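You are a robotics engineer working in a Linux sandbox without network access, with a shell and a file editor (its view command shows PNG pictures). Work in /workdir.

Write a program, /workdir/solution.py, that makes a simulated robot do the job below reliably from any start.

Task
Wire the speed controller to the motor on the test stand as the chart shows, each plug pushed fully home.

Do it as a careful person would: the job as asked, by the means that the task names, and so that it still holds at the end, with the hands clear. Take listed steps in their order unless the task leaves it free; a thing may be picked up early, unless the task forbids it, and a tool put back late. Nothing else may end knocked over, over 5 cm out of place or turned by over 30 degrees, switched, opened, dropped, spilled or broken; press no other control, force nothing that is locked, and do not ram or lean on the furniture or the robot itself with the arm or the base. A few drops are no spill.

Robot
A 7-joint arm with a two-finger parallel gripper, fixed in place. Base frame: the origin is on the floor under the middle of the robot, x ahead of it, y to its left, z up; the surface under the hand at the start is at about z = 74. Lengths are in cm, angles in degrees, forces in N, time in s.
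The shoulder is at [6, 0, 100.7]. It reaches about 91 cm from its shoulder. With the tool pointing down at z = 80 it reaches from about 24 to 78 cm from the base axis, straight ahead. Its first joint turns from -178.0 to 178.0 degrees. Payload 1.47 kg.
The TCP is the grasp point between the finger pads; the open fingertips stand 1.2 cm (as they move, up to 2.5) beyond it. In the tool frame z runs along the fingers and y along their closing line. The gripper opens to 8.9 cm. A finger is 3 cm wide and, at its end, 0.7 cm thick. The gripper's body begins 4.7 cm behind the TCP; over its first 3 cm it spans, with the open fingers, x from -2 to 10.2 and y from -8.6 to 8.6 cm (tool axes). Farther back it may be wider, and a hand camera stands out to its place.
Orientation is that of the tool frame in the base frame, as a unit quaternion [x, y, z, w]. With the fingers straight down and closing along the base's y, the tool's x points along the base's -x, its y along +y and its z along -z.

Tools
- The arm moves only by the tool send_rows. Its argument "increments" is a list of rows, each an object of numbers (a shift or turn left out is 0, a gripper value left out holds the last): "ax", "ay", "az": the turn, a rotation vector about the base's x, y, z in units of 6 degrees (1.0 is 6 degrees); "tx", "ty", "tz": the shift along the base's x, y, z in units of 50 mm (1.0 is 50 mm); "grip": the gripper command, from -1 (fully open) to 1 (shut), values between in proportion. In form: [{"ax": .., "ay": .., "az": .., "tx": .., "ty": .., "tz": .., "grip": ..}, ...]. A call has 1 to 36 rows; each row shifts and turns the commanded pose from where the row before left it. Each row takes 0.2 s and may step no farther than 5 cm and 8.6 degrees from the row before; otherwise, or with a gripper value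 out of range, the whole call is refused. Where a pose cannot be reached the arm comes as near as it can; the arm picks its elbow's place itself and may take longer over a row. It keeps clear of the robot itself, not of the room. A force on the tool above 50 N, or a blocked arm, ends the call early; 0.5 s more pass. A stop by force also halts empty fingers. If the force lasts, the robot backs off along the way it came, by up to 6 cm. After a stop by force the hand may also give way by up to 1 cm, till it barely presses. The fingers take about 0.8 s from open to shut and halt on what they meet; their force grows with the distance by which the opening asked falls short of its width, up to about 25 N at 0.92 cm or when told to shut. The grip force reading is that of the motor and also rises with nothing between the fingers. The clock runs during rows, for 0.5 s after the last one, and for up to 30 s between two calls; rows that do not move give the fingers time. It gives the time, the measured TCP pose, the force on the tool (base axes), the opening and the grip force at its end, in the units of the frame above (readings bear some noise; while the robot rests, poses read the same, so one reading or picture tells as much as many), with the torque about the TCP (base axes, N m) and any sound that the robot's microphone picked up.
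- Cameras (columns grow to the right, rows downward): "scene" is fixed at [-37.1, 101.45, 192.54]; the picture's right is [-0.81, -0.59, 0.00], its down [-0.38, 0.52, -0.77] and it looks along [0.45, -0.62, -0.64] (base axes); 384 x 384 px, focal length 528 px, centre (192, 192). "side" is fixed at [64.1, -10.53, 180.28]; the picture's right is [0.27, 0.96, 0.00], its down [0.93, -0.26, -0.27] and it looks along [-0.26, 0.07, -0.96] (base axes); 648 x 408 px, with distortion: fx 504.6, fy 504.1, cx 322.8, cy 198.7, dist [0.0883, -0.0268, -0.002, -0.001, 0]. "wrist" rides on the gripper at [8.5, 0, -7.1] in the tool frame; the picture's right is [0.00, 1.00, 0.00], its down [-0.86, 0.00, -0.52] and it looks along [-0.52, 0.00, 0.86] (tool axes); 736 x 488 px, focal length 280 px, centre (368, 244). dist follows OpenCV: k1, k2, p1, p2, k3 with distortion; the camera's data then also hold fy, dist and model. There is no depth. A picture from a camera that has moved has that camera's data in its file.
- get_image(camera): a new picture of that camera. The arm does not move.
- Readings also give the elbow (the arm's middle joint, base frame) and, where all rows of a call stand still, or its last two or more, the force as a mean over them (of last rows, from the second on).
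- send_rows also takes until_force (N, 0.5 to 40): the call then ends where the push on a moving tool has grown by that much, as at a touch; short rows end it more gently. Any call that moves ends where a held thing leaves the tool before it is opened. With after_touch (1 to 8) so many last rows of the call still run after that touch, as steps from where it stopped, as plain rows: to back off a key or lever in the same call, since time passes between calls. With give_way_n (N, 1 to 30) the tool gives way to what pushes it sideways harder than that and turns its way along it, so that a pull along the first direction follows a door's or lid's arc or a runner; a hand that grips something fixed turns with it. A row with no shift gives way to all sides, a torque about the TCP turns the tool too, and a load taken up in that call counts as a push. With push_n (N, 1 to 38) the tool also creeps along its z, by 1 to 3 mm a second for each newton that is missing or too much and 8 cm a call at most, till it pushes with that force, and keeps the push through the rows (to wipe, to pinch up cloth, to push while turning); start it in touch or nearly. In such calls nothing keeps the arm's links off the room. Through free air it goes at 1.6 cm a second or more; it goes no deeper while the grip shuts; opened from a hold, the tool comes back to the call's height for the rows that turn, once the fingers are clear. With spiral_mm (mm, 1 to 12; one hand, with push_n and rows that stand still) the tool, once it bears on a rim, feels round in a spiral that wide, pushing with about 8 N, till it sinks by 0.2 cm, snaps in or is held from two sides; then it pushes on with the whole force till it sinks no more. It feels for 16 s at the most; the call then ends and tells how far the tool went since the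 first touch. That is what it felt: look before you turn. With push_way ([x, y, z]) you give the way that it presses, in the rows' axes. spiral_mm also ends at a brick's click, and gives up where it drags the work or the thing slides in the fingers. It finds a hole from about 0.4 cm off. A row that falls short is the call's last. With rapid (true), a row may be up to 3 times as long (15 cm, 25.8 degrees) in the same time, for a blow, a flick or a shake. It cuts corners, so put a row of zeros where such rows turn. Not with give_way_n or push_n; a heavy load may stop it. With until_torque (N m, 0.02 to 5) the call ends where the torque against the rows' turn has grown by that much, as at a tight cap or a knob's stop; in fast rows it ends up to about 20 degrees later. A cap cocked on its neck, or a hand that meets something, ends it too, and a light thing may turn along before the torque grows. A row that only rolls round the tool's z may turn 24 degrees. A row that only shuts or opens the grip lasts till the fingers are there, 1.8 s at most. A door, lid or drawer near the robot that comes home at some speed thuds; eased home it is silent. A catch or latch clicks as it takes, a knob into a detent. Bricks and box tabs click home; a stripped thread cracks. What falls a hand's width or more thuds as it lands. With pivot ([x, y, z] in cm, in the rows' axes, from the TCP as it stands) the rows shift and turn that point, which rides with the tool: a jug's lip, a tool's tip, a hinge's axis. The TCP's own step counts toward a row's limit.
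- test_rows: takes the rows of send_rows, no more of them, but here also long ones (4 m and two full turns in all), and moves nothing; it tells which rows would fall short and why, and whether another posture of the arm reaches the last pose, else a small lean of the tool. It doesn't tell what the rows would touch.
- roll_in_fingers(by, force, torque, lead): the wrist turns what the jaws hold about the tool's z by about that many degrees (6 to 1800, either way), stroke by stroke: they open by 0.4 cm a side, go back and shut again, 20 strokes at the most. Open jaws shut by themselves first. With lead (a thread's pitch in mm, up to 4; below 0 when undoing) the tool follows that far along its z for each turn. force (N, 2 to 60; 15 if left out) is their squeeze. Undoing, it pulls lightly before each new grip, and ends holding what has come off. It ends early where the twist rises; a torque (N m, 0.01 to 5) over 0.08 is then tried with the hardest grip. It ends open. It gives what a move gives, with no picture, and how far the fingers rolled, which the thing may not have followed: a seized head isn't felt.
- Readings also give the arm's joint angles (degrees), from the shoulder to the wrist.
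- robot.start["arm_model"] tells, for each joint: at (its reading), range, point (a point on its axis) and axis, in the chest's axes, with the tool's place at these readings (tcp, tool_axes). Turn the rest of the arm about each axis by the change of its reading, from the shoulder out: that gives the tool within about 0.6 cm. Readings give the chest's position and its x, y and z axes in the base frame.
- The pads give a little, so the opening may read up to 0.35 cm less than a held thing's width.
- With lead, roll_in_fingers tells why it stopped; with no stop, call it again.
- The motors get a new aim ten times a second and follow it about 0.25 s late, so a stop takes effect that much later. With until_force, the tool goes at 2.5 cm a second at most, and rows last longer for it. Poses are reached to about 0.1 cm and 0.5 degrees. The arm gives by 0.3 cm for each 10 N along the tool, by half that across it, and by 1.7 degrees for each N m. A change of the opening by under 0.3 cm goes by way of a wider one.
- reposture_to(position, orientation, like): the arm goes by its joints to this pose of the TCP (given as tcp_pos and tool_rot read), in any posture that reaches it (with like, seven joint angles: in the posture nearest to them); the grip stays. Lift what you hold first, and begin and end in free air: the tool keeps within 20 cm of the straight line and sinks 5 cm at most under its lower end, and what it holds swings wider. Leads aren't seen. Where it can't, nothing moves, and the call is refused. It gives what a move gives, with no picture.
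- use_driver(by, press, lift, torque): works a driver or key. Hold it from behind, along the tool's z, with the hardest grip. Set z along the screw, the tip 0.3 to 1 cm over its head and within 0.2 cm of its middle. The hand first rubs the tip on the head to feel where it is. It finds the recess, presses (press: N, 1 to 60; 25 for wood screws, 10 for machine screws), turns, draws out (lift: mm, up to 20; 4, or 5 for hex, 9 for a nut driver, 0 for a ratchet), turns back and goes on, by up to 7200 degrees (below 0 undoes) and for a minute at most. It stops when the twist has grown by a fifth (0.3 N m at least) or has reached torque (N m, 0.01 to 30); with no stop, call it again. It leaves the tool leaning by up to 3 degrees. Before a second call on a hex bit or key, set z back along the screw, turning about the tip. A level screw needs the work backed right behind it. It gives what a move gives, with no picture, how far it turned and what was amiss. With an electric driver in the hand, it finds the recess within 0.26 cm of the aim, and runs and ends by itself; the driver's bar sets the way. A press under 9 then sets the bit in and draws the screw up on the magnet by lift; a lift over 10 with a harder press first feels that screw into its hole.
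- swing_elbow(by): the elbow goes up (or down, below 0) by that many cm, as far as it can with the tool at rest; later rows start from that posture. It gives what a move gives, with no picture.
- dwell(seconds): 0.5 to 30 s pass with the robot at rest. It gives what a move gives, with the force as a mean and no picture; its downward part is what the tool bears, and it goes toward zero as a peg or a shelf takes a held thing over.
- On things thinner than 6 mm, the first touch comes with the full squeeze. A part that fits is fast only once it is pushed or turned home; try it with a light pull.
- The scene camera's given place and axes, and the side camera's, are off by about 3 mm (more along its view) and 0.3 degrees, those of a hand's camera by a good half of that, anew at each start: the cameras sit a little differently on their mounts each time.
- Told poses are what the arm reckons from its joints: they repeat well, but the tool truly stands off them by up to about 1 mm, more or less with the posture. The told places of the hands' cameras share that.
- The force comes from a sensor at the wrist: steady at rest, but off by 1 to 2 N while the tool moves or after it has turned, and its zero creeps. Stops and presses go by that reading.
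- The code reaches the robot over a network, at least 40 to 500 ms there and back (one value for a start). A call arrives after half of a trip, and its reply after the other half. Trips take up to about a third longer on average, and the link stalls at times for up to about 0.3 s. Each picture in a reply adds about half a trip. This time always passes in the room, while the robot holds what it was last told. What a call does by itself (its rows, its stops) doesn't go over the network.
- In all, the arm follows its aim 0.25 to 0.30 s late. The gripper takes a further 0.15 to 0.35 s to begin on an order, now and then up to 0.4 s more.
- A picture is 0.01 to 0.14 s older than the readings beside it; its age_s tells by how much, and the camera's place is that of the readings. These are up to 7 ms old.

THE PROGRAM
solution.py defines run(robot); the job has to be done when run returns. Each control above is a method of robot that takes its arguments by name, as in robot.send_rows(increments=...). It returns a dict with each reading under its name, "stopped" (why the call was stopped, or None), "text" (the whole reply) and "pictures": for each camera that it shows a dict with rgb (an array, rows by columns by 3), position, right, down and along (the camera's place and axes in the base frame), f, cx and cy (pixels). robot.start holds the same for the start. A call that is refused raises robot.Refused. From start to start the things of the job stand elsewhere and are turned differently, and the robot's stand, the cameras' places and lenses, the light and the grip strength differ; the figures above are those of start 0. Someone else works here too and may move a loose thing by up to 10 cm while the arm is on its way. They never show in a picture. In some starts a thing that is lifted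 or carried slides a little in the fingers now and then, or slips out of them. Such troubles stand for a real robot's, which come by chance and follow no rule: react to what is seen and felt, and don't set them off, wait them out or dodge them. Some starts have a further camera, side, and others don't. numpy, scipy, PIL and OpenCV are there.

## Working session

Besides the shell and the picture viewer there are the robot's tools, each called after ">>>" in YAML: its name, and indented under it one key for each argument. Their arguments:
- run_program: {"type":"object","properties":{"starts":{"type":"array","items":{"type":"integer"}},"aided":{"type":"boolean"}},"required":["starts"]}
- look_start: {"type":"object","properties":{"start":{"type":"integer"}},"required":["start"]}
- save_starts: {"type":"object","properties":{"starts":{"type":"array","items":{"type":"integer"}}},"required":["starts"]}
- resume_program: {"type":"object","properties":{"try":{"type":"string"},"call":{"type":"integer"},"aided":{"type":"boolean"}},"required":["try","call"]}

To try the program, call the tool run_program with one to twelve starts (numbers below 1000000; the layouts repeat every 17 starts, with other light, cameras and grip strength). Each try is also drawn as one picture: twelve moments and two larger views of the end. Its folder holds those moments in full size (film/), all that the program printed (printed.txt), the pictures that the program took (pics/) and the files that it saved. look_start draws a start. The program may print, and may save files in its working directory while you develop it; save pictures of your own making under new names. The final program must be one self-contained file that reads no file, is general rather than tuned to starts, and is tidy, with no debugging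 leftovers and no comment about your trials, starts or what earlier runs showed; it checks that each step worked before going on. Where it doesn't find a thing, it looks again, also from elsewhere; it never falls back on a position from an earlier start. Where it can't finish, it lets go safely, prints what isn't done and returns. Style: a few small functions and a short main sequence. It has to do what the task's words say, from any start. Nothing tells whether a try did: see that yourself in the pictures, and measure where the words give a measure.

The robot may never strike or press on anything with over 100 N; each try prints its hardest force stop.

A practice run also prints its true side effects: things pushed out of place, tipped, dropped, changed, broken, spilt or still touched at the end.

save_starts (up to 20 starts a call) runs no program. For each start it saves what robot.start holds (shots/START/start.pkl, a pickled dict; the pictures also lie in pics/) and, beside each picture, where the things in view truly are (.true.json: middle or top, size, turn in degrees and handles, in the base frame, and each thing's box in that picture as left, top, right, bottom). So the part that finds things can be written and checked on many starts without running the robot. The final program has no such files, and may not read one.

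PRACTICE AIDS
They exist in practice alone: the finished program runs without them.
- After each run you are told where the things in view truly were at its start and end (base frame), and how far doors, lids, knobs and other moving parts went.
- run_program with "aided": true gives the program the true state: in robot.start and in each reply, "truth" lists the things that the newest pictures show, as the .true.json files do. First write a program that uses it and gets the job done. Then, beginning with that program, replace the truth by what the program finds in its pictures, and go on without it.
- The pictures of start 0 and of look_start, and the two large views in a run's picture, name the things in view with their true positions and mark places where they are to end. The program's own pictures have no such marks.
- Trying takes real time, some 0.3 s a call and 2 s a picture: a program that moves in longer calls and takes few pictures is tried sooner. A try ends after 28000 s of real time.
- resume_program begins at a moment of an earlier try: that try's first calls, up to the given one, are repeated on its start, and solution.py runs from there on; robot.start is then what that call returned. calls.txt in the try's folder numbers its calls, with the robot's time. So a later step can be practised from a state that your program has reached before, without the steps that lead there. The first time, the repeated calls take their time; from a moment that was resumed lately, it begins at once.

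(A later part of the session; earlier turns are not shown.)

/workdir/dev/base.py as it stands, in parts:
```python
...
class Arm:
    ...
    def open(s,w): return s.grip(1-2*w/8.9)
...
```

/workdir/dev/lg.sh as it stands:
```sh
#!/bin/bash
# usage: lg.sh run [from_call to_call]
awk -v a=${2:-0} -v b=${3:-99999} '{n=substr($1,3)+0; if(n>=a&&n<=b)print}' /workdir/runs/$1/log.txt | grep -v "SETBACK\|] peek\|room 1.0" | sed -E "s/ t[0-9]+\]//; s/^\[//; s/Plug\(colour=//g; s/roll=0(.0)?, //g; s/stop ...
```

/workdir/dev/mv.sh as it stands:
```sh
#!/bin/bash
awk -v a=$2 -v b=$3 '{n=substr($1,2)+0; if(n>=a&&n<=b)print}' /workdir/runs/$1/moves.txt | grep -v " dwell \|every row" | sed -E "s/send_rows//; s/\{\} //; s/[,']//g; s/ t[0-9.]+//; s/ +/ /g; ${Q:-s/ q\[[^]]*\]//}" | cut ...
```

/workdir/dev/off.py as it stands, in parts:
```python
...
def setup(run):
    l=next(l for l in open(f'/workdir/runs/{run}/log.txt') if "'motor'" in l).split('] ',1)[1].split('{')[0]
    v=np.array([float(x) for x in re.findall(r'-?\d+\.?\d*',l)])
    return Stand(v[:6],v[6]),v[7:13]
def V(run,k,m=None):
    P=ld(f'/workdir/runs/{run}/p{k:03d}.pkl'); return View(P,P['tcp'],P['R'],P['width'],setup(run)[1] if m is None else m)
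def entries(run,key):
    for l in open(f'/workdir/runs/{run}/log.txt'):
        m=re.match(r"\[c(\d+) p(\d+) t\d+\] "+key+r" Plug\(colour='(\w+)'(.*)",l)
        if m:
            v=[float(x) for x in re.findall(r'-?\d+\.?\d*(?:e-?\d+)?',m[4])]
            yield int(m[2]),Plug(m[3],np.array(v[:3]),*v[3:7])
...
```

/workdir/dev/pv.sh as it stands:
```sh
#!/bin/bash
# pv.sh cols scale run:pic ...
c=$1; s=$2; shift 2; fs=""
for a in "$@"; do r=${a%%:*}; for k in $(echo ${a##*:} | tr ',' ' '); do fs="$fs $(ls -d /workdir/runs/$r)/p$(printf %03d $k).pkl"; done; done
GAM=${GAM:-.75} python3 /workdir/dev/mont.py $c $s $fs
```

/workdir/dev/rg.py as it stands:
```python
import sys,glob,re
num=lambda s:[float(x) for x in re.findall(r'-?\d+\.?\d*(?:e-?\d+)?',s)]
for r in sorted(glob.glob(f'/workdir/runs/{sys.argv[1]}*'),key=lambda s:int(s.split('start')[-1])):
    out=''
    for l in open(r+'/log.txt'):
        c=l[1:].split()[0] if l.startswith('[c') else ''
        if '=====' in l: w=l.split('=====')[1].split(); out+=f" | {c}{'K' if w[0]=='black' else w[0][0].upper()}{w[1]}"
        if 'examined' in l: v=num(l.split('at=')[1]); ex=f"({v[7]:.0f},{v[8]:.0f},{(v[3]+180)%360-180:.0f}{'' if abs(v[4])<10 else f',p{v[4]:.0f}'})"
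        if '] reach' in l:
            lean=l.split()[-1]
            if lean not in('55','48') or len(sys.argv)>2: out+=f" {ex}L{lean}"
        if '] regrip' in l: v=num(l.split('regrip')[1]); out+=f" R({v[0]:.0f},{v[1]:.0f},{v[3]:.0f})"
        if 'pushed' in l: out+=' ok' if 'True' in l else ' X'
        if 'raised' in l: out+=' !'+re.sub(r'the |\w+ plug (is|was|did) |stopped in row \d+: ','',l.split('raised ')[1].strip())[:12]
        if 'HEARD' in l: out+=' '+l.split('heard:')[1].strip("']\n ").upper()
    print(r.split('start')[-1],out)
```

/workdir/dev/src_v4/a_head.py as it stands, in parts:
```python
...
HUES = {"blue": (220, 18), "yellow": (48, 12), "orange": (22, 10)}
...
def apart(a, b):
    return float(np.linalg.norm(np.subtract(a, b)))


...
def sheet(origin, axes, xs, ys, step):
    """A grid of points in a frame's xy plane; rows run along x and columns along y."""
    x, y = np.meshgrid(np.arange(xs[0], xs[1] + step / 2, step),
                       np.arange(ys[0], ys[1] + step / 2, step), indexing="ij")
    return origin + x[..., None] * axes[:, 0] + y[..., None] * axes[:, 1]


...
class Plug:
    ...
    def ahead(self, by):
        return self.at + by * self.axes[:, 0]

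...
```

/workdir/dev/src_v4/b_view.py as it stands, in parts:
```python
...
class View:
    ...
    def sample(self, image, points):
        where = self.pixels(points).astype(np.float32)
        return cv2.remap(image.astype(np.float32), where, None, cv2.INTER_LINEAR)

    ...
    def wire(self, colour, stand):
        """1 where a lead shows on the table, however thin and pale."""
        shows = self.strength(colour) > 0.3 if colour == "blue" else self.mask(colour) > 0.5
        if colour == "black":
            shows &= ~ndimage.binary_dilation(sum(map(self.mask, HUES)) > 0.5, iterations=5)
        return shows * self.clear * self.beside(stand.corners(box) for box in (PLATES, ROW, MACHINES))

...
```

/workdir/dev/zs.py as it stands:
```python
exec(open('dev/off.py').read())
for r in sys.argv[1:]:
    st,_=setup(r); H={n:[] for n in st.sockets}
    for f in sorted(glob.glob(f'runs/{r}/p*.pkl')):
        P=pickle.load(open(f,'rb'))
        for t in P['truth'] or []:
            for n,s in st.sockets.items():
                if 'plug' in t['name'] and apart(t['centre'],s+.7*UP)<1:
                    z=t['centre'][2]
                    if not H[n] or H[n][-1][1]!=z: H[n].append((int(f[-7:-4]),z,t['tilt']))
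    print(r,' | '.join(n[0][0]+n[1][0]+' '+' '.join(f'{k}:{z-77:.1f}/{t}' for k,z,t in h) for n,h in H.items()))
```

```bash
cd /workdir && Q='s/x/x/' dev/mv.sh 023_start39 395 428 | cut -c1-170; python3 dev/rg.py 023 | grep "^39" >/dev/null; CROP=120,0,680,340 dev/pv.sh 3 0.85 023_start39:54,59,61,62,64,67 023_start42:62,67 023_start44:54,59 023_start36:109,114
```

```text
c395 pic 61 [([44.2 20.9 74.6] -121.0 91)]
c397 5 [46.5 19.74 84.75] F[0.7 0.0 -0.4] w8.88 q[10 26 6 105 19 78 -150] 
c398 2 [46.47 19.73 84.71] F[0.2 -0.1 -0.3] w2.55 q[10 26 6 105 19 78 -150] 
c399 5 [46.42 19.79 78.65] F[-0.2 -0.2 0.4] w2.55 q[7 48 6 86 24 94 -154] 
c401 1 [46.41 19.77 78.64] F[-0.1 -0.2 0.1] w2.55 q[7 48 6 86 24 94 -154] 
c402 14 {until_force: 3} [46.42 19.78 77.18] F[0.1 0.2 0.9] w2.55 q[7 50 6 86 24 93 -154] 
c403 2 [46.42 19.77 77.2] F[0.4 0.1 1.1] w0.0 q[6 49 6 86 24 93 -155] 
c404 2 [46.43 19.76 77.18] F[0.4 -0.1 1.0] w0.99 q[6 49 6 86 24 93 -155] 
c405 4 [46.42 19.79 83.14] F[-0.1 0.1 0.1] w0.99 q[6 43 7 86 24 98 -152] 
c407 9 [46.34 19.81 102.04] F[0.2 0.1 -0.8] w0.99 q[17 -6 9 114 1 71 -132] 
c408 23 [47.08 20.76 102.06] F[0.2 1.5 -0.6] w0.99 q[-3 -21 31 134 -1 42 29] 
c409 2 [47.08 20.7 102.12] F[0.3 1.1 -0.6] w8.88 q[-3 -22 31 134 -1 43 29] 
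c411 pic 62 [([43.3 21.3 74.6] -130.0 92)]
c412 21 [42.45 21.93 101.85] F[0.2 -0.2 -0.8] w8.88 q[22 -10 9 119 2 71 -111] 
c413 5 [39.39 18.05 85.74] F[0.6 -0.2 -0.7] w8.88 q[21 -6 5 143 7 46 -120] 
c415 pic 63 [([43.3 21.3 74.6] -130.0 92)]
c416 3 [45.63 25.88 85.51] F[0.3 0.0 -0.9] w8.88 q[24 10 8 124 5 48 -113] 
c418 pic 64 [([43.3 21.3 74.6] -130.0 92)]
c420 5 [45.23 19.75 84.66] F[0.2 0.1 -0.2] w8.88 q[8 19 6 115 27 70 -141] 
c421 2 [45.23 19.76 84.7] F[0.0 0.2 -0.1] w2.65 q[8 20 6 115 27 71 -141] 
c422 5 [45.23 19.61 78.65] F[0.1 0.3 0.2] w2.65 q[1 39 8 103 33 82 -150] 
c424 1 [45.26 19.7 78.6] F[0.1 0.5 0.1] w2.65 q[1 40 8 102 33 83 -150] 
c425 14 {until_force: 3} [45.34 19.77 77.13] F[0.2 0.0 0.2] w2.65 q[1 42 8 101 33 81 -150] 
c426 2 [45.36 19.72 77.23] F[0.6 -0.3 2.8] w0.23 q[1 42 8 101 33 81 -150] 
c427 2 [45.28 19.82 77.12] F[-0.2 0.0 -0.1] w1.24 q[1 42 8 102 33 81 -150] 
c428 4 [45.24 19.72 83.13] F[-0.1 0.0 -0.1] w1.24 q[0 34 9 103 33 86 -147] 
```

View /workdir/v/m.png

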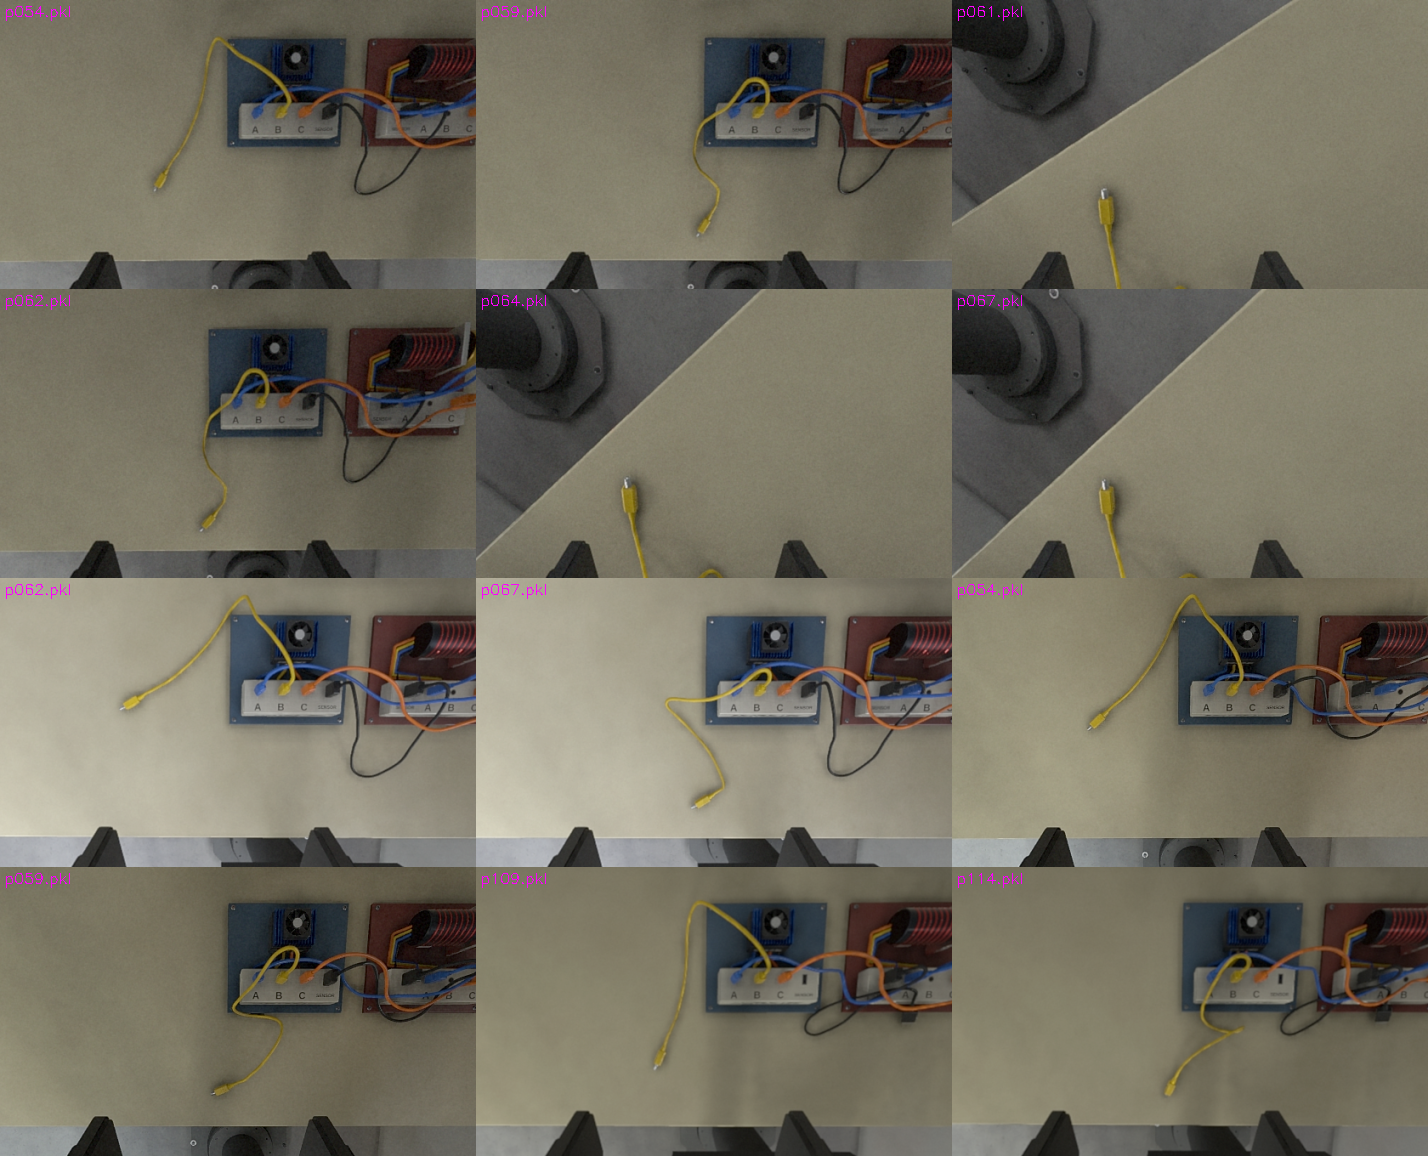

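```bash
cd /workdir && ls runs | cut -d_ -f1 | uniq -c | tr '\n' ' '; echo; for b in 012 013; do python3 dev/rg.py $b | sed -E 's/\([^)]*\)L-?[0-9]+//g; s/R\([^)]*\)//g; s/![a-zA-Z ]+//g; s/c[0-9]+//g; s/ +/ /g; s/ \| / /g; s/ ok//g' | cut -c1-120; done
```

```text
      1 002       1 003       6 004       4 005       8 006       4 007      12 008       1 009       1 010       1 011       1 012      12 013       1 014       1 015       1 016       1 017       1 018       1 019       1 020       1 021       1 022      12 023 
17 K2 K1 POP K1 POP K1 POP K1 POP K1 POP K1 POP B2 B1 O2 O1 Y2 Y1
18 K2 K2 K1 POP K1 POP K1 POP K1 POP K1 POP B2 B2 B1 O2 O1 Y2 Y1 POP 
20 K2 K1 B2 B1 B1 X B1 X B1 X B1 O2 O1 Y2 Y1
21 K2 K1 B2 B1 O2 O1 Y2 Y1
22 K2 K1 POP K1 POP K1 POP K1 POP K1 POP K1 POP B2 B1 Y2 Y2 Y1 O2 O1 X O1
23 K2 K1 POP K1 POP K1 POP K1 POP K1 B2 B2 B1 O2 O1 Y2 Y1 
24 K2 K1 B2 B1 B1 O2 O1 Y2 Y1 POP 
25 K2 K1 B2 B1 B1 O2 O1 Y2 Y1 POP 
28 K2 K1 B2 B1 B1 O2 O1 Y2 Y1
31 K2 K1 POP K1 POP K1 POP K1 POP K1 POP K2 B2 B1 B1 O2 O1 Y2 Y1 
32 K2 K1 POP K1 POP K1 B2 B1 Y2 Y1 O2 O2 X O2 O1 X O1
33 K2 K2 K2 K1 B2 B1 O2 O1 Y2 Y1Traceback (most recent call last):
  File "/workdir/dev/rg.py", line 5, in <module>
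    for l in open(r+'/log.txt'):
             ~~~~^^^^^^^^^^^^^^
FileNotFoundError: [Errno 2] No such file or directory: '/workdir/runs/012_start0/log.txt'
```

```bash
cd /workdir && a=""; for s in 34 35 37 39 42 43 44 46 47 48 41 36; do n=$(ls runs/023_start$s/p*.pkl | wc -l); a="$a 023_start$s:$((n-1))"; done; CROP=180,50,580,270 dev/pv.sh 3 1.25 $a
```

```text
(no output)
```

View /workdir/v/m.png

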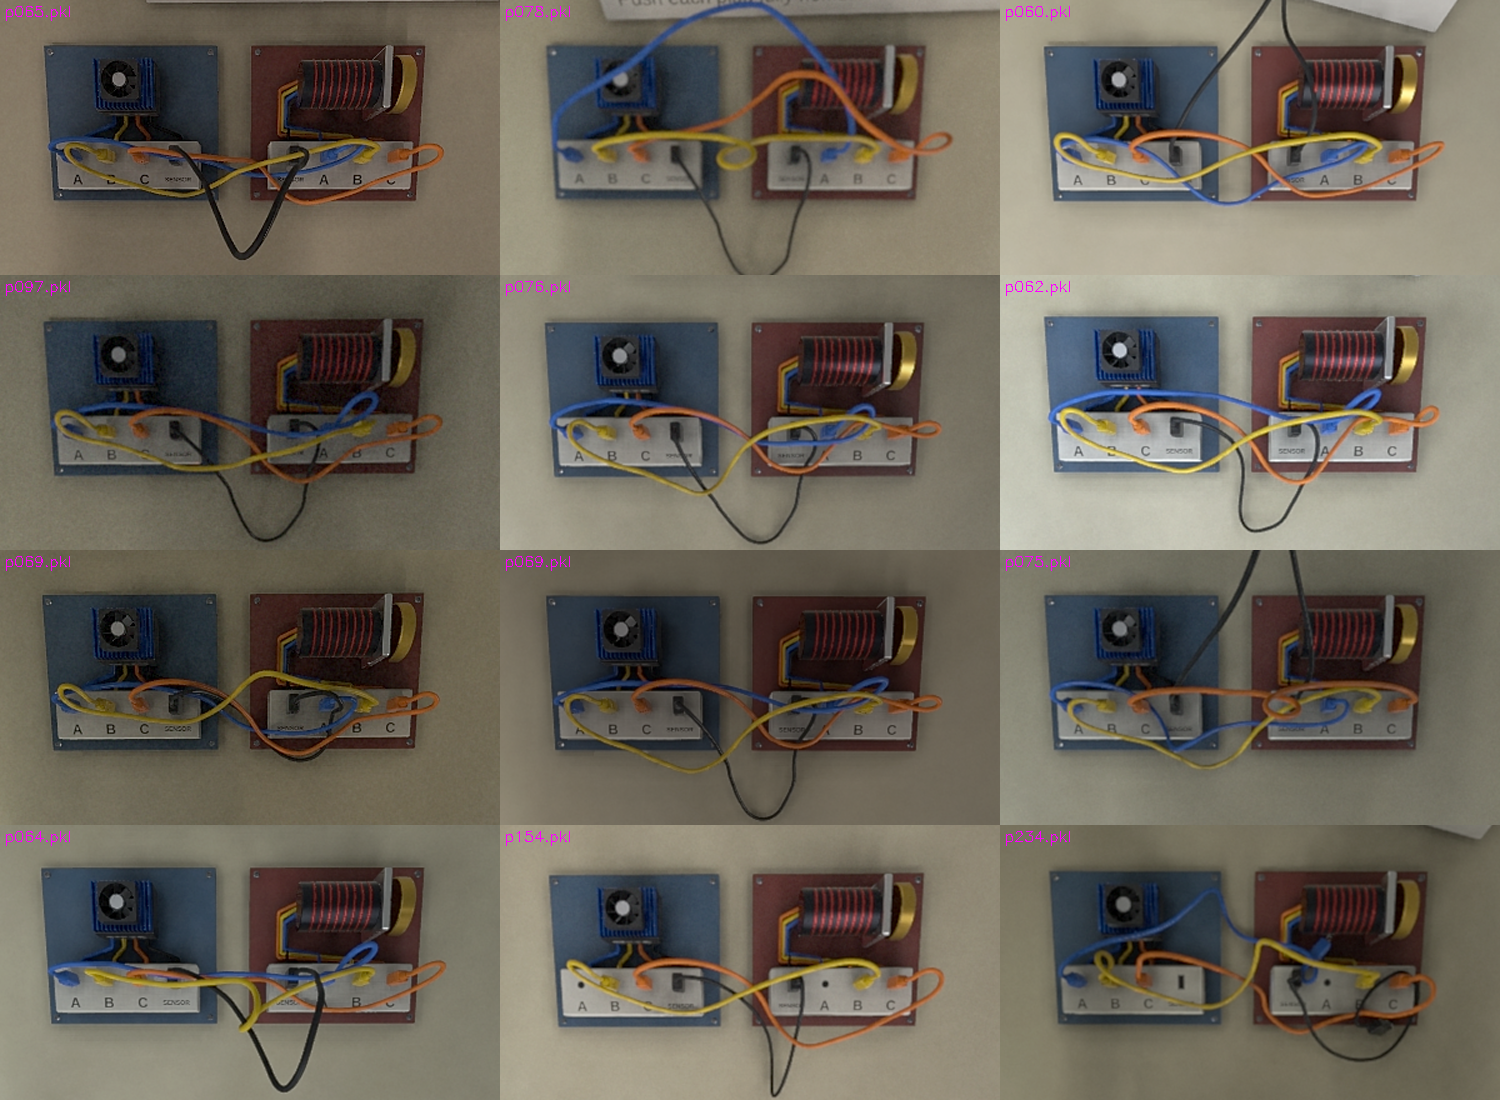

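```bash
cd /workdir && cat > /tmp/a.py <<'E'
exec(open('dev/off.py').read())
out={'b':[], 'k':[]}
for r in sorted(glob.glob('/workdir/runs/023*'))+sorted(glob.glob('/workdir/runs/013*')):
    run=r.split('/')[-1]
    for k,p in entries(run,'examined'):
        if p.match<0.55 or (p.colour=='black' and run[:3]=='013'): continue
        P=pickle.load(open(f'{r}/p{k:03d}.pkl','rb')); T=[t for t in P['truth'] if 'plug' in t['name'] and apart(t['centre'],p.ahead(.5))<1.2]
        if T: out['k' if p.colour=='black' else 'b'].append((p.pitch,90-T[0]['tilt'],p.at[2]-setup(run)[0].table-p.height/2,p.match))
for c in out:
    a=np.array(out[c]); flat=abs(a[:,1])<3
    print(c,len(a),'flat: pitch pct',np.percentile(a[flat,0],[0,5,50,95,100]),'dz',np.percentile(a[flat,2],[0,5,50,95,100]))
    print(' others (meas,true,dz,match):',' '.join(f"({x:.0f},{y:.0f},{z:.1f},{m:.2f})" for x,y,z,m in sorted(map(tuple,a[~flat]),key=lambda t:t[1])))
tr=[]
for r in sorted(glob.glob('/workdir/runs/023*'))+sorted(glob.glob('/workdir/runs/013*')):
    for l in open(r+'/log.txt'):
        v=re.findall(r'\[\s*(-?[\d.]+)\s+(-?[\d.]+)\s+(-?[\d.]+)\s*\]',l)
        if '] rim' in l: rim=float(v[-1][2])
        if '] sank' in l: sank=float(l.split()[-1])
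        if '] pushed' in l: tr.append((round(rim-float(v[-1][2]),2),float(v[-1][2]),sank,'True' in l,r[-2:],l.split("'")[1][0]+l.split("'")[3][0]))
ok=[t for t in tr if t[3]]
print(len(ok),np.percentile([t[0] for t in ok],[0,5,25,50,75,100])); print(sorted(ok)[:14]); print([t for t in tr if not t[3]])
E
python3 /tmp/a.py; python3 dev/zs.py $(cd runs; ls -dv 013*) | cut -c1-120
```

```text
b 191 flat: pitch pct [-12.88  -1.49   0.93   3.06   3.95] dz [-0.    0.01  0.03  0.07  0.29]
 others (meas,true,dz,match): (-6,-8,0.1,0.81) (-3,-5,0.1,0.82) (-2,-5,0.1,0.82) (-3,-5,0.1,0.82) (-3,-5,0.1,0.82) (4,3,0.1,0.74) (3,3,0.1,0.86) (8,4,0.2,0.88) (3,4,0.2,0.76) (5,5,0.2,0.79) (7,5,0.1,0.81) (3,5,0.1,0.76) (7,6,0.2,0.83) (2,7,0.2,0.68) (6,7,0.2,0.78) (7,8,0.2,0.75) (8,9,0.2,0.81) (10,9,0.3,0.86) (10,10,0.2,0.83) (13,11,0.3,0.83) (17,12,0.3,0.82) (13,12,0.3,0.74) (15,14,0.3,0.77) (17,14,0.4,0.82) (18,15,0.4,0.78) (19,15,0.4,0.88) (18,17,0.4,0.75) (22,18,0.4,0.78) (23,18,0.4,0.82) (19,19,0.4,0.72) (19,19,0.4,0.87) (21,19,0.4,0.81) (21,19,0.4,0.82) (26,21,0.5,0.76) (25,25,0.5,0.79) (30,27,0.5,0.74) (23,28,0.5,0.64) (35,31,0.7,0.71) (31,32,0.6,0.79) (31,33,0.6,0.84) (23,33,0.6,0.65) (50,47,0.8,0.58) (49,47,0.8,0.57) (50,47,0.8,0.58) (56,50,1.1,0.84) (57,50,1.0,0.85) (56,50,1.0,0.83) (47,52,1.2,0.80) (62,62,1.3,0.81)
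k 42 flat: pitch pct [-9.01 -8.06 -3.29  7.79 11.61] dz [0.02 0.03 0.12 0.23 0.28]
 others (meas,true,dz,match): (-8,-14,0.2,0.64) (3,3,0.7,0.55) (-28,3,0.6,0.56) (5,3,0.3,0.56) (9,5,0.2,0.66) (4,7,0.5,0.62) (10,9,0.2,0.62) (10,12,0.2,0.79) (50,38,0.8,0.73) (50,38,0.8,0.76) (46,38,0.7,0.65) (40,38,0.8,0.79)
217 [0.58 0.67 0.72 0.78 0.86 1.09]
[(0.58, -0.94, 0.17, True, '28', 'cs'), (0.58, -0.93, 0.18, True, '23', 'ms'), (0.61, -0.9, 0.2, True, '23', 'ms'), (0.62, -0.87, 0.21, True, '28', 'cA'), (0.64, -0.95, 0.2, True, '23', 'ms'), (0.65, -0.97, 0.2, True, '47', 'ms'), (0.65, -0.93, 0.21, True, '17', 'ms'), (0.66, -0.95, 0.25, True, '34', 'ms'), (0.66, -0.94, 0.17, True, '43', 'ms'), (0.67, -0.96, 0.18, True, '17', 'mA'), (0.67, -0.93, 0.18, True, '31', 'ms'), (0.67, -0.92, 0.23, True, '37', 'cs'), (0.67, -0.92, 0.23, True, '42', 'mC'), (0.67, -0.9, 0.26, True, '36', 'ms')]
[(0.55, -0.7, 0.23, False, '36', 'mB'), (0.41, -0.78, 0.03, False, '36', 'mB'), (0.1, -0.61, 0.04, False, '36', 'mB'), (0.62, 0.46, 0.21, False, '36', 'cs'), (0.75, -0.67, 0.04, False, '36', 'ms'), (0.54, -0.68, 0.32, False, '36', 'mB'), (0.69, -0.91, 0.35, False, '39', 'mB'), (0.46, -0.61, 0.24, False, '41', 'cA'), (0.33, -0.55, 0.03, False, '41', 'cA'), (0.4, -0.66, 0.08, False, '41', 'cA'), (1.26, -1.5, 0.07, False, '42', 'cs'), (0.01, 0.77, 0.0, False, '42', 'mB'), (0.68, -0.74, 0.34, False, '44', 'mB'), (0.16, -0.73, -0.01, False, '47', 'cA'), (0.42, -0.65, 0.21, False, '47', 'cA'), (0.3, -0.71, 0.02, False, '20', 'cA'), (0.93, -1.22, 0.01, False, '20', 'cA'), (0.46, -0.65, 0.31, False, '20', 'cA'), (0.75, -0.93, 0.28, False, '22', 'cC'), (0.82, -1.1, 0.18, False, '32', 'mC'), (0.67, -0.83, 0.37, False, '32', 'cC')]
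013_start17 mC 85:0.7/1 | mB 100:0.7/1 | mA 74:0.7/1 | ms 14:0.8/2 56:0.7/0 61:0.8/1 | cs  | cC 90:0.7/2 | cB 95:0.7/1 |
013_start18 mC 78:0.7/0 | mB 93:0.7/2 | mA 66:0.7/0 | ms 18:0.8/0 | cs  | cC 83:0.8/3 | cB 88:0.7/2 92:0.8/2 | cA 71:0.7
013_start20 mC 63:0.7/1 | mB 79:0.7/1 | mA 25:0.7/1 | ms 15:0.8/1 | cs 20:0.8/2 | cC 68:0.7/1 | cB 74:0.7/1 | cA 58:0.8/
013_start21 mC 41:0.7/1 | mB 56:0.9/1 | mA 30:0.7/0 | ms 15:0.8/2 | cs 24:0.8/1 | cC 46:0.7/0 | cB 51:0.7/1 | cA 36:0.7/
013_start22 mC 75:0.7/1 | mB 69:0.7/1 | mA 50:0.7/1 | ms 15:0.8/3 | cs  | cC 87:0.8/2 | cB 64:0.7/2 | cA 55:0.7/0
013_start23 mC 150:0.7/1 | mB 165:0.7/2 | mA 139:0.7/2 165:0.8/4 | ms 14:0.8/1 91:0.9/3 116:0.8/1 | cs 128:0.8/3 | cC 15
013_start24 mC 43:0.8/3 | mB 58:0.8/2 | mA 25:0.7/1 | ms 14:0.8/2 | cs 19:0.8/1 | cC 48:0.8/2 | cB 53:0.7/1 | cA 38:0.7/
013_start25 mC 41:0.8/4 | mB 56:0.8/1 | mA 25:0.8/2 | ms 14:0.8/1 | cs 19:0.8/0 | cC 46:0.7/2 56:0.8/4 | cB 51:0.7/2 | c
013_start28 mC 48:0.7/2 | mB 63:0.7/1 | mA 25:0.7/1 | ms 14:0.8/1 | cs 19:0.8/3 | cC 53:0.7/1 | cB 58:0.7/1 | cA 43:0.8/
013_start31 mC 127:0.7/1 | mB 142:0.8/4 143:0.7/0 | mA 110:0.7/1 | ms 15:0.8/1 | cs  | cC 132:0.7/1 | cB 137:0.8/1 143:0
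013_start32 mC 93:0.8/2 | mB 79:0.8/2 | mA 63:0.7/1 | ms 15:0.8/1 | cs 57:0.8/1 | cC 107:0.8/3 | cB 74:0.8/4 | cA 69:0.7
013_start33 mC 45:0.7/1 | mB 60:0.7/0 | mA 33:0.7/1 | ms 23:0.8/0 | cs 28:0.8/1 | cC 50:0.7/2 | cB 55:0.8/3 | cA 40:0.7/
```

```bash
cd /workdir && cat > dev/cr.py <<'E'
exec(open('dev/off.py').read())
ims=[]
for r in sorted(glob.glob(f'/workdir/runs/{sys.argv[1]}*')):
    run=r.split('/')[-1]; stand,m=setup(run); o=[]; done=set(); want=False
    for l in open(r+'/log.txt'):
        if '=====' in l: colour,n=l.split()[-2:]; want=n=='2' and colour not in done; done.add(colour)
        if '] guesses' in l and want:
            want=False; k=int(l.split()[1][1:]); v=V(run,k,m); points=sheet(stand.at, stand.axes, (-22, 16), (-58, 58), 0.15)
            rest=[c for c in ['black',*HUES] if c not in done]
            near={e:ndimage.binary_dilation(v.sample(v.wire(e,stand),points)>0.7,iterations=3) for e in rest+[colour]}
            ov={e[0]:int((near[colour]&near[e]).sum()) for e in rest}
            if any(ov.values()): o.append(f"{colour} p{k} {ov}")
            if colour=='black' and max(ov.values())>15:
                im=v.picture['rgb'].copy(); im[v.wire('black',stand)>0.5]=(255,0,0); ims.append(im[:300,100:])
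    print(run,o)
if ims: cv2.imwrite('v/m.png',np.vstack([np.hstack((ims+[ims[0]*0])[i:i+2]) for i in range(0,len(ims),2)])[...,::-1])
E
python3 dev/cr.py 023
```

```text
023_start34 []
023_start35 ["black p9 {'b': 4, 'y': 8, 'o': 0}"]
023_start36 ["black p9 {'b': 568, 'y': 3, 'o': 0}"]
023_start37 ["black p9 {'b': 67, 'y': 12, 'o': 3}", "blue p22 {'y': 0, 'o': 134}"]
023_start39 ["black p9 {'b': 4, 'y': 3, 'o': 0}", "blue p22 {'y': 0, 'o': 42}"]
023_start41 ["black p9 {'b': 8, 'y': 1, 'o': 6}"]
023_start42 ["black p9 {'b': 0, 'y': 4, 'o': 0}"]
023_start43 ["black p9 {'b': 0, 'y': 11, 'o': 0}"]
023_start44 ["black p10 {'b': 6, 'y': 4, 'o': 0}"]
023_start46 ["black p9 {'b': 0, 'y': 11, 'o': 0}"]
023_start47 ["black p9 {'b': 0, 'y': 11, 'o': 0}"]
023_start48 ["black p9 {'b': 14, 'y': 44, 'o': 0}"]
```

View /workdir/v/m.png

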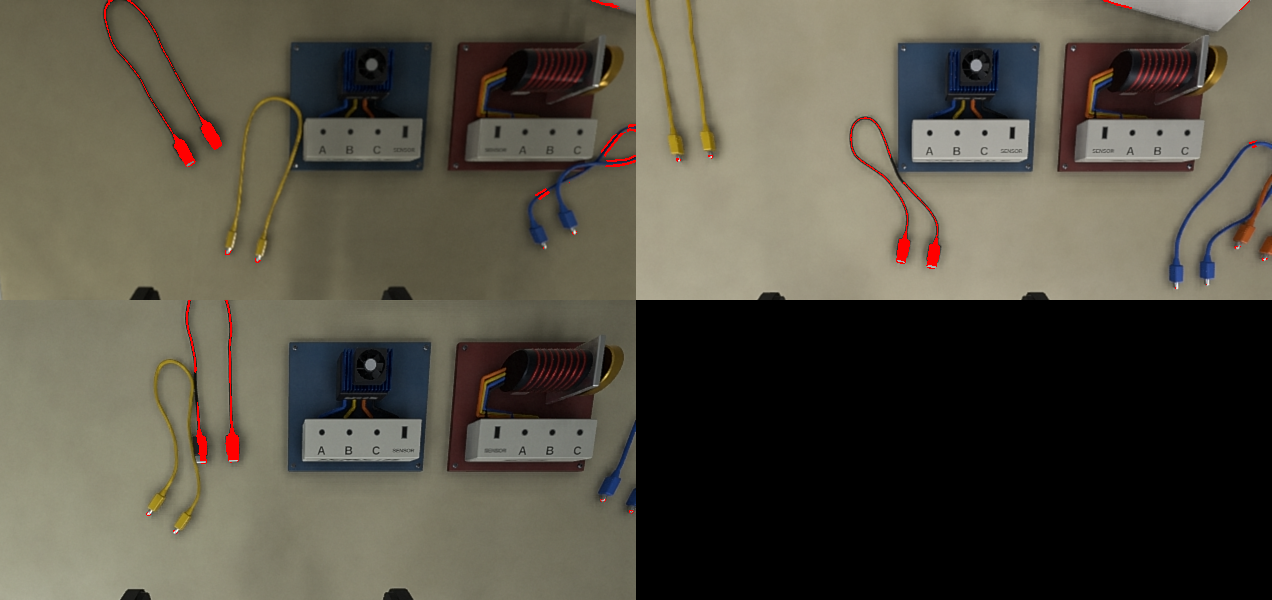

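```bash
cd /workdir && W=150 dev/lg.sh 023_start42 73 223 | cut -c1-150; dev/mv.sh 023_start42 104 125 | cut -c1-220; W=150 dev/lg.sh 023_start35 123 190 | cut -c1-150;  dev/mv.sh 023_start35 140 186 | cut -c1-130
```

```text
c73 p14 ===== black 1
c78 p15 guesses [[-15.57 3.94] 109 0.77 [-1.26 -18.33] 1 0.51]
c86 p17 examined black  112.63 10.84 roll=-35.07 0.74 [-15.45 3.96 0.69]
c87 p17 reach 112.63 55
c94 p17 shut 1.92 0.54
c99 p18 in hand 1.35 0.17 1.84; crosses False
c102 p19 in hand 1.52 0.05 1.81
c103 p19 heading 90.00 39.40
c107 p19 rim [0. 0.06 -0.24]
c108 p19 sank 0.07
c111 p19 pushed controller sensor [-0.24 0.9 -1.5 ] False
c114 p19 raised the black plug did not snap in
c115 p19 regrip [-13. 8. 0.85] 105.00 15
c118 p19 regrip [-16. -0. 0.85] 150.00 15
c121 p19 regrip [-16. -6. 0.85] 150.00 15
c124 p19 regrip [-15. 4. 0.85] 120.00 15
c139 p19 raised there is no place to lay the black plug down
c143 p19 ===== black 1
c149 p20 guesses [[-11.49 1.11] 150 0.78]
c156 p22 examined black  148.31 -3.41 roll=-22.45 0.83 [-11.47 1.18 0.62]
c157 p22 reach 148.31 0
c165 p22 crosses False
c166 p22 regrip [-16. -2. 0.5] 135.00 15
c172 p23 caged 0.0
c173 p23 shut 1.92 0.17
c175 p24 in hand 1.36 0.12 1.92
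c178 p24 raised the black plug is not in the fingers
c180 p24 ===== black 1
c186 p25 guesses [[-16.5  -1.63] 170 0.79]
c193 p27 examined black  168.80 -6.17 roll=156.92 0.85 [-16.49 -1.53 0.71]
c194 p27 reach 168.80 55
c201 p27 shut 1.81 0.53
c206 p28 in hand 1.41 -0.09 1.73; crosses False
c209 p29 in hand 1.32 -0.12 1.67
c210 p29 heading 90.00 39.24
c214 p29 rim [0.03 0.02 -0.21]
c215 p29 sank 0.20
c216 p29 pushed controller sensor [0.03 0.03 -0.88] True
c218 p30 gap controller sensor 0
c223 p30 ===== blue 2
c104 13 [46.18 9.68 82.78] F[0.7 -0.5 0.1] w1.81 
c106 1 [46.12 9.66 82.69] F[0.5 -0.7 -0.2] w1.81 
c107 24 {until_force: 3} [46.12 9.69 81.27] F[0.2 0.2 0.6] w1.81 stopped in row 16: the force on the tool changed by as much as was asked; the command
c108 16 {until_force: 9} [46.16 9.7 81.19] F[-0.2 0.5 1.0] w1.05 stopped in row 7: the force on the tool changed by as much as was asked; the commande
c109 10 {push_n: 9 spiral_mm: 5 push_way: [0 0 -1]} [45.72 9.31 80.89] F[2.1 -1.3 7.7] w1.0 
c110 2 {until_force: 10} [45.64 9.39 80.9] F[1.1 0.3 6.3] w1.0 
c111 24 {until_force: 21} [45.77 10.57 79.98] F[-1.0 0.5 1.8] w1.0 stopped in row 21: the force on the tool changed by as much as was asked; the comma
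c112 12 [45.83 10.54 82.21] F[-0.4 -0.1 -0.3] w1.0 
c114 5 {until_force: 8} [45.78 14.82 93.48] F[0.1 -0.2 -0.1] w1.0 
c116 13 {until_force: 8} [33.62 7.26 79.05] F[-0.5 0.3 0.2] w1.0 
c117 21 {until_force: 3} [33.71 7.27 78.35] F[0.1 0.1 0.4] w1.0 stopped in row 9: the force on the tool changed by as much as was asked; the commanded
c119 18 {until_force: 8} [32.04 0.31 79.05] F[-0.6 -0.7 0.0] w1.0 
c120 21 {until_force: 3} [32.08 0.32 78.36] F[0.3 0.0 0.4] w1.0 stopped in row 9: the force on the tool changed by as much as was asked; the commanded
c122 13 {until_force: 8} [32.09 -5.7 79.02] F[0.1 -0.2 -0.1] w1.0 
c123 21 {until_force: 3} [32.08 -5.66 78.36] F[0.2 -0.1 0.5] w1.0 stopped in row 9: the force on the tool changed by as much as was asked; the command
c125 16 {until_force: 8} [32.26 3.45 79.03] F[0.4 0.2 0.1] w1.0 

c123 p21 ===== blue 2
c127 p22 guesses [[-7.57 -17.9 ] 189 0.79 [-8.24 -13.76] 189 0.75]
c134 p24 examined blue  189.25 -0.80 0.76 [-8.24 -13.72 0.57]
c135 p24 reach -170.74 0
c143 p24 crosses False
c144 p24 regrip [-16. -12. 0.55] -150.03 15
c145 p24 raised the force on the tool changed by as much as was asked; 
c146 p24 regrip [-16. -12. 0.55] -150.03 15
c147 p24 raised the force on the tool changed by as much as was asked; 
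c148 p24 raised the force on the tool changed by as much as was asked; 
c149 p24 HEARD [heard: thud]
c150 p24 ===== blue 2
c156 p25 guesses [[5.6  -26.91] 263 0.73 [-6.59 -15.85] 207 0.47]
c163 p27 examined blue  260.64 -12.88 0.65 [5.59 -27.07 0.83]
c164 p27 reach -99.35 0
c172 p27 crosses False
c173 p27 regrip [-6. -28. 0.55] -90.03 15
c176 p27 regrip [-11. -28. 0.55] -150.03 15
c179 p27 regrip [-13. -24. 0.55] -120.03 15
c182 p27 regrip [-12. -32. 0.55] -120.03 15
c184 p27 raised there is no place to lay the blue plug down
c186 p27 ===== blue 2
c140 1 [32.84 -17.21 78.53] F[1.5 -0.9 -2.0] w2.55 
c141 14 {until_force: 3} [32.89 -17.22 77.02] F[0.1 -0.1 0.0] w2.55 
c142 3 {until_force: 3} [32.89 -17.25 76.7] F[-0.7 0.2 -0.3] w2.55 
c143 2 [32.89 -17.25 76.7] F[-0.6 0.2 -0.2] w1.13 
c145 13 {until_force: 8} [29.04 -16.32 91.63] F[3.9 -0.2 -1.9] w1.08 stopped in row 7: the force on the tool changed by as much as
c147 8 {until_force: 8} [28.7 -16.24 91.65] F[6.8 -0.1 -4.0] w1.13 stopped in row 2: the force on the tool changed by as much as w
c148 7 {until_force: 8} [28.37 -16.27 91.67] F[-0.1 -0.1 -0.3] w1.13 stopped in row 3: the force on the tool changed by as much as
c149 2 [28.37 -16.28 91.66] F[-0.2 -0.1 -0.2] w2.07 [heard: thud] 
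c150 4 [28.39 -16.29 97.71] F[0.0 0.1 0.0] w2.07 
c152 3 [28.38 -16.37 102.13] F[-0.1 -0.2 0.0] w2.07 
c153 23 [27.2 -17.21 102.11] F[-1.5 0.4 2.5] w2.07 
c154 2 [27.19 -17.22 102.09] F[-1.0 -0.1 2.3] w8.83 
c156 pic 25 [([33.6 -20.0 75.0] -51.0 60)]
c157 15 [45.17 -33.0 101.98] F[-1.4 0.2 1.5] w8.83 
c158 4 [51.26 -34.39 90.17] F[-1.0 0.0 1.6] w8.83 
c160 pic 26 [([46.6 -31.0 74.5] -8.0 90)]
c161 3 [41.28 -33.04 90.24] F[-1.2 0.4 1.9] w8.83 
c163 pic 27 [([46.6 -31.0 74.5] -8.0 90) ([35.1 -35.7 74.5] -80.0 90)]
c165 3 [46.69 -30.27 84.81] F[-0.5 0.1 1.2] w8.83 
c166 2 [46.71 -30.23 84.79] F[-0.8 0.1 1.3] w2.65 
c167 4 [46.74 -30.17 78.7] F[-0.2 -0.2 1.4] w2.65 
c169 1 [46.73 -30.18 78.83] F[-1.0 0.2 1.5] w2.65 
c170 14 {until_force: 3} [46.78 -30.19 77.32] F[0.3 -0.2 0.3] w2.6 
c171 3 {until_force: 3} [46.78 -30.2 76.98] F[-0.2 0.6 -0.3] w2.65 
c172 2 [46.78 -30.2 76.98] F[-0.1 0.8 -0.1] w1.13 
c174 14 {until_force: 8} [35.07 -31.65 78.3] F[-0.5 0.3 0.0] w1.08 
c175 21 {until_force: 3} [35.15 -31.64 77.22] F[0.2 -0.2 0.6] w1.08 stopped in row 12: the force on the tool changed by as much as
c177 19 {until_force: 8} [29.94 -31.49 78.31] F[1.1 -0.6 -1.9] w1.13 
c178 21 {until_force: 3} [30.04 -31.55 77.2] F[-0.4 0.3 0.3] w1.08 stopped in row 13: the force on the tool changed by as much as 
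c180 15 {until_force: 8} [27.97 -27.59 78.38] F[0.0 0.1 0.7] w1.08 
c181 21 {until_force: 3} [27.97 -27.59 77.19] F[0.2 -0.1 0.3] w1.08 stopped in row 13: the force on the tool changed by as much as
c183 13 {until_force: 8} [29.01 -35.59 78.34] F[0.0 0.0 -0.3] w1.08 
c184 21 {until_force: 3} [29.03 -35.59 77.21] F[-0.2 -0.3 0.0] w1.08 stopped in row 12: the force on the tool changed by as much a
c185 2 [29.03 -35.59 77.2] F[-0.3 -0.1 -0.4] w2.12 
c186 4 [29.07 -35.57 83.23] F[-0.4 -0.5 -0.1] w2.07 
```

```bash
cd /workdir && python3 dev/rg.py 013 | grep "^18" | grep -o "c[0-9]*B2.*O2" | cut -c1-300; CROP=120,0,520,280 dev/pv.sh 2 1.6 023_start35:22,25
```

```text
c358B2 (-8,-14,-172)L0 R(-16,-14,-150) !force on too R(-16,-14,-150) | c386B2 (7,-24,-105)L0 R(-12,-26,-120) ok | c435B1 ok | c473O2
```

View /workdir/v/m.png

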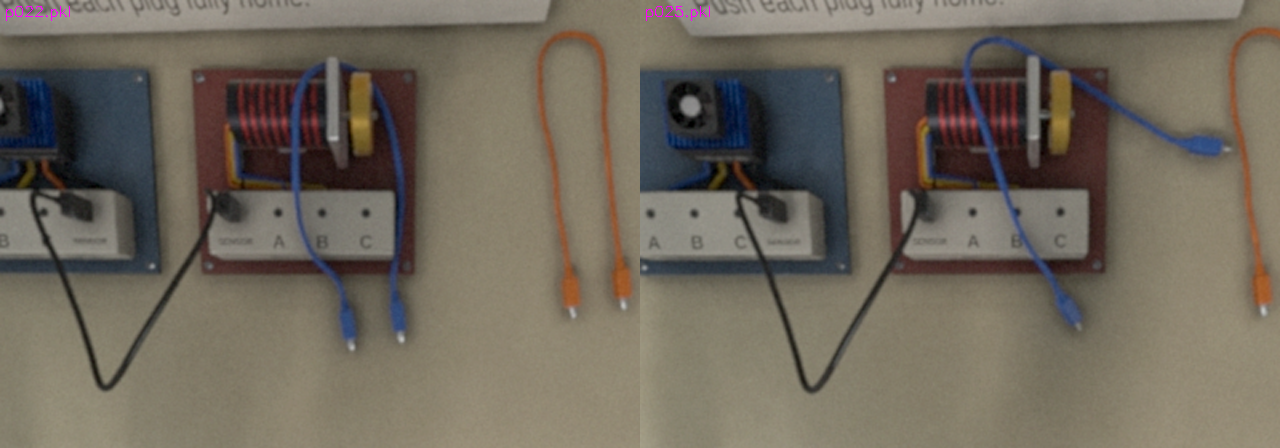

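```bash
cd /workdir && a=$(grep -H " gap " runs/023_*/log.txt | awk '$NF<-0.3 || $NF>0.1 {split($1,p,"/"); print p[2]":"substr($2,2)}'); echo $a; CROP=318,200,418,330 dev/pv.sh 7 2.1 $a 021_start32:1
```

```text
023_start34:14 023_start34:59 023_start36:134 023_start37:58 023_start39:15 023_start39:94 023_start41:98 023_start41:99 023_start44:64 023_start46:16 023_start48:15 023_start48:62
```

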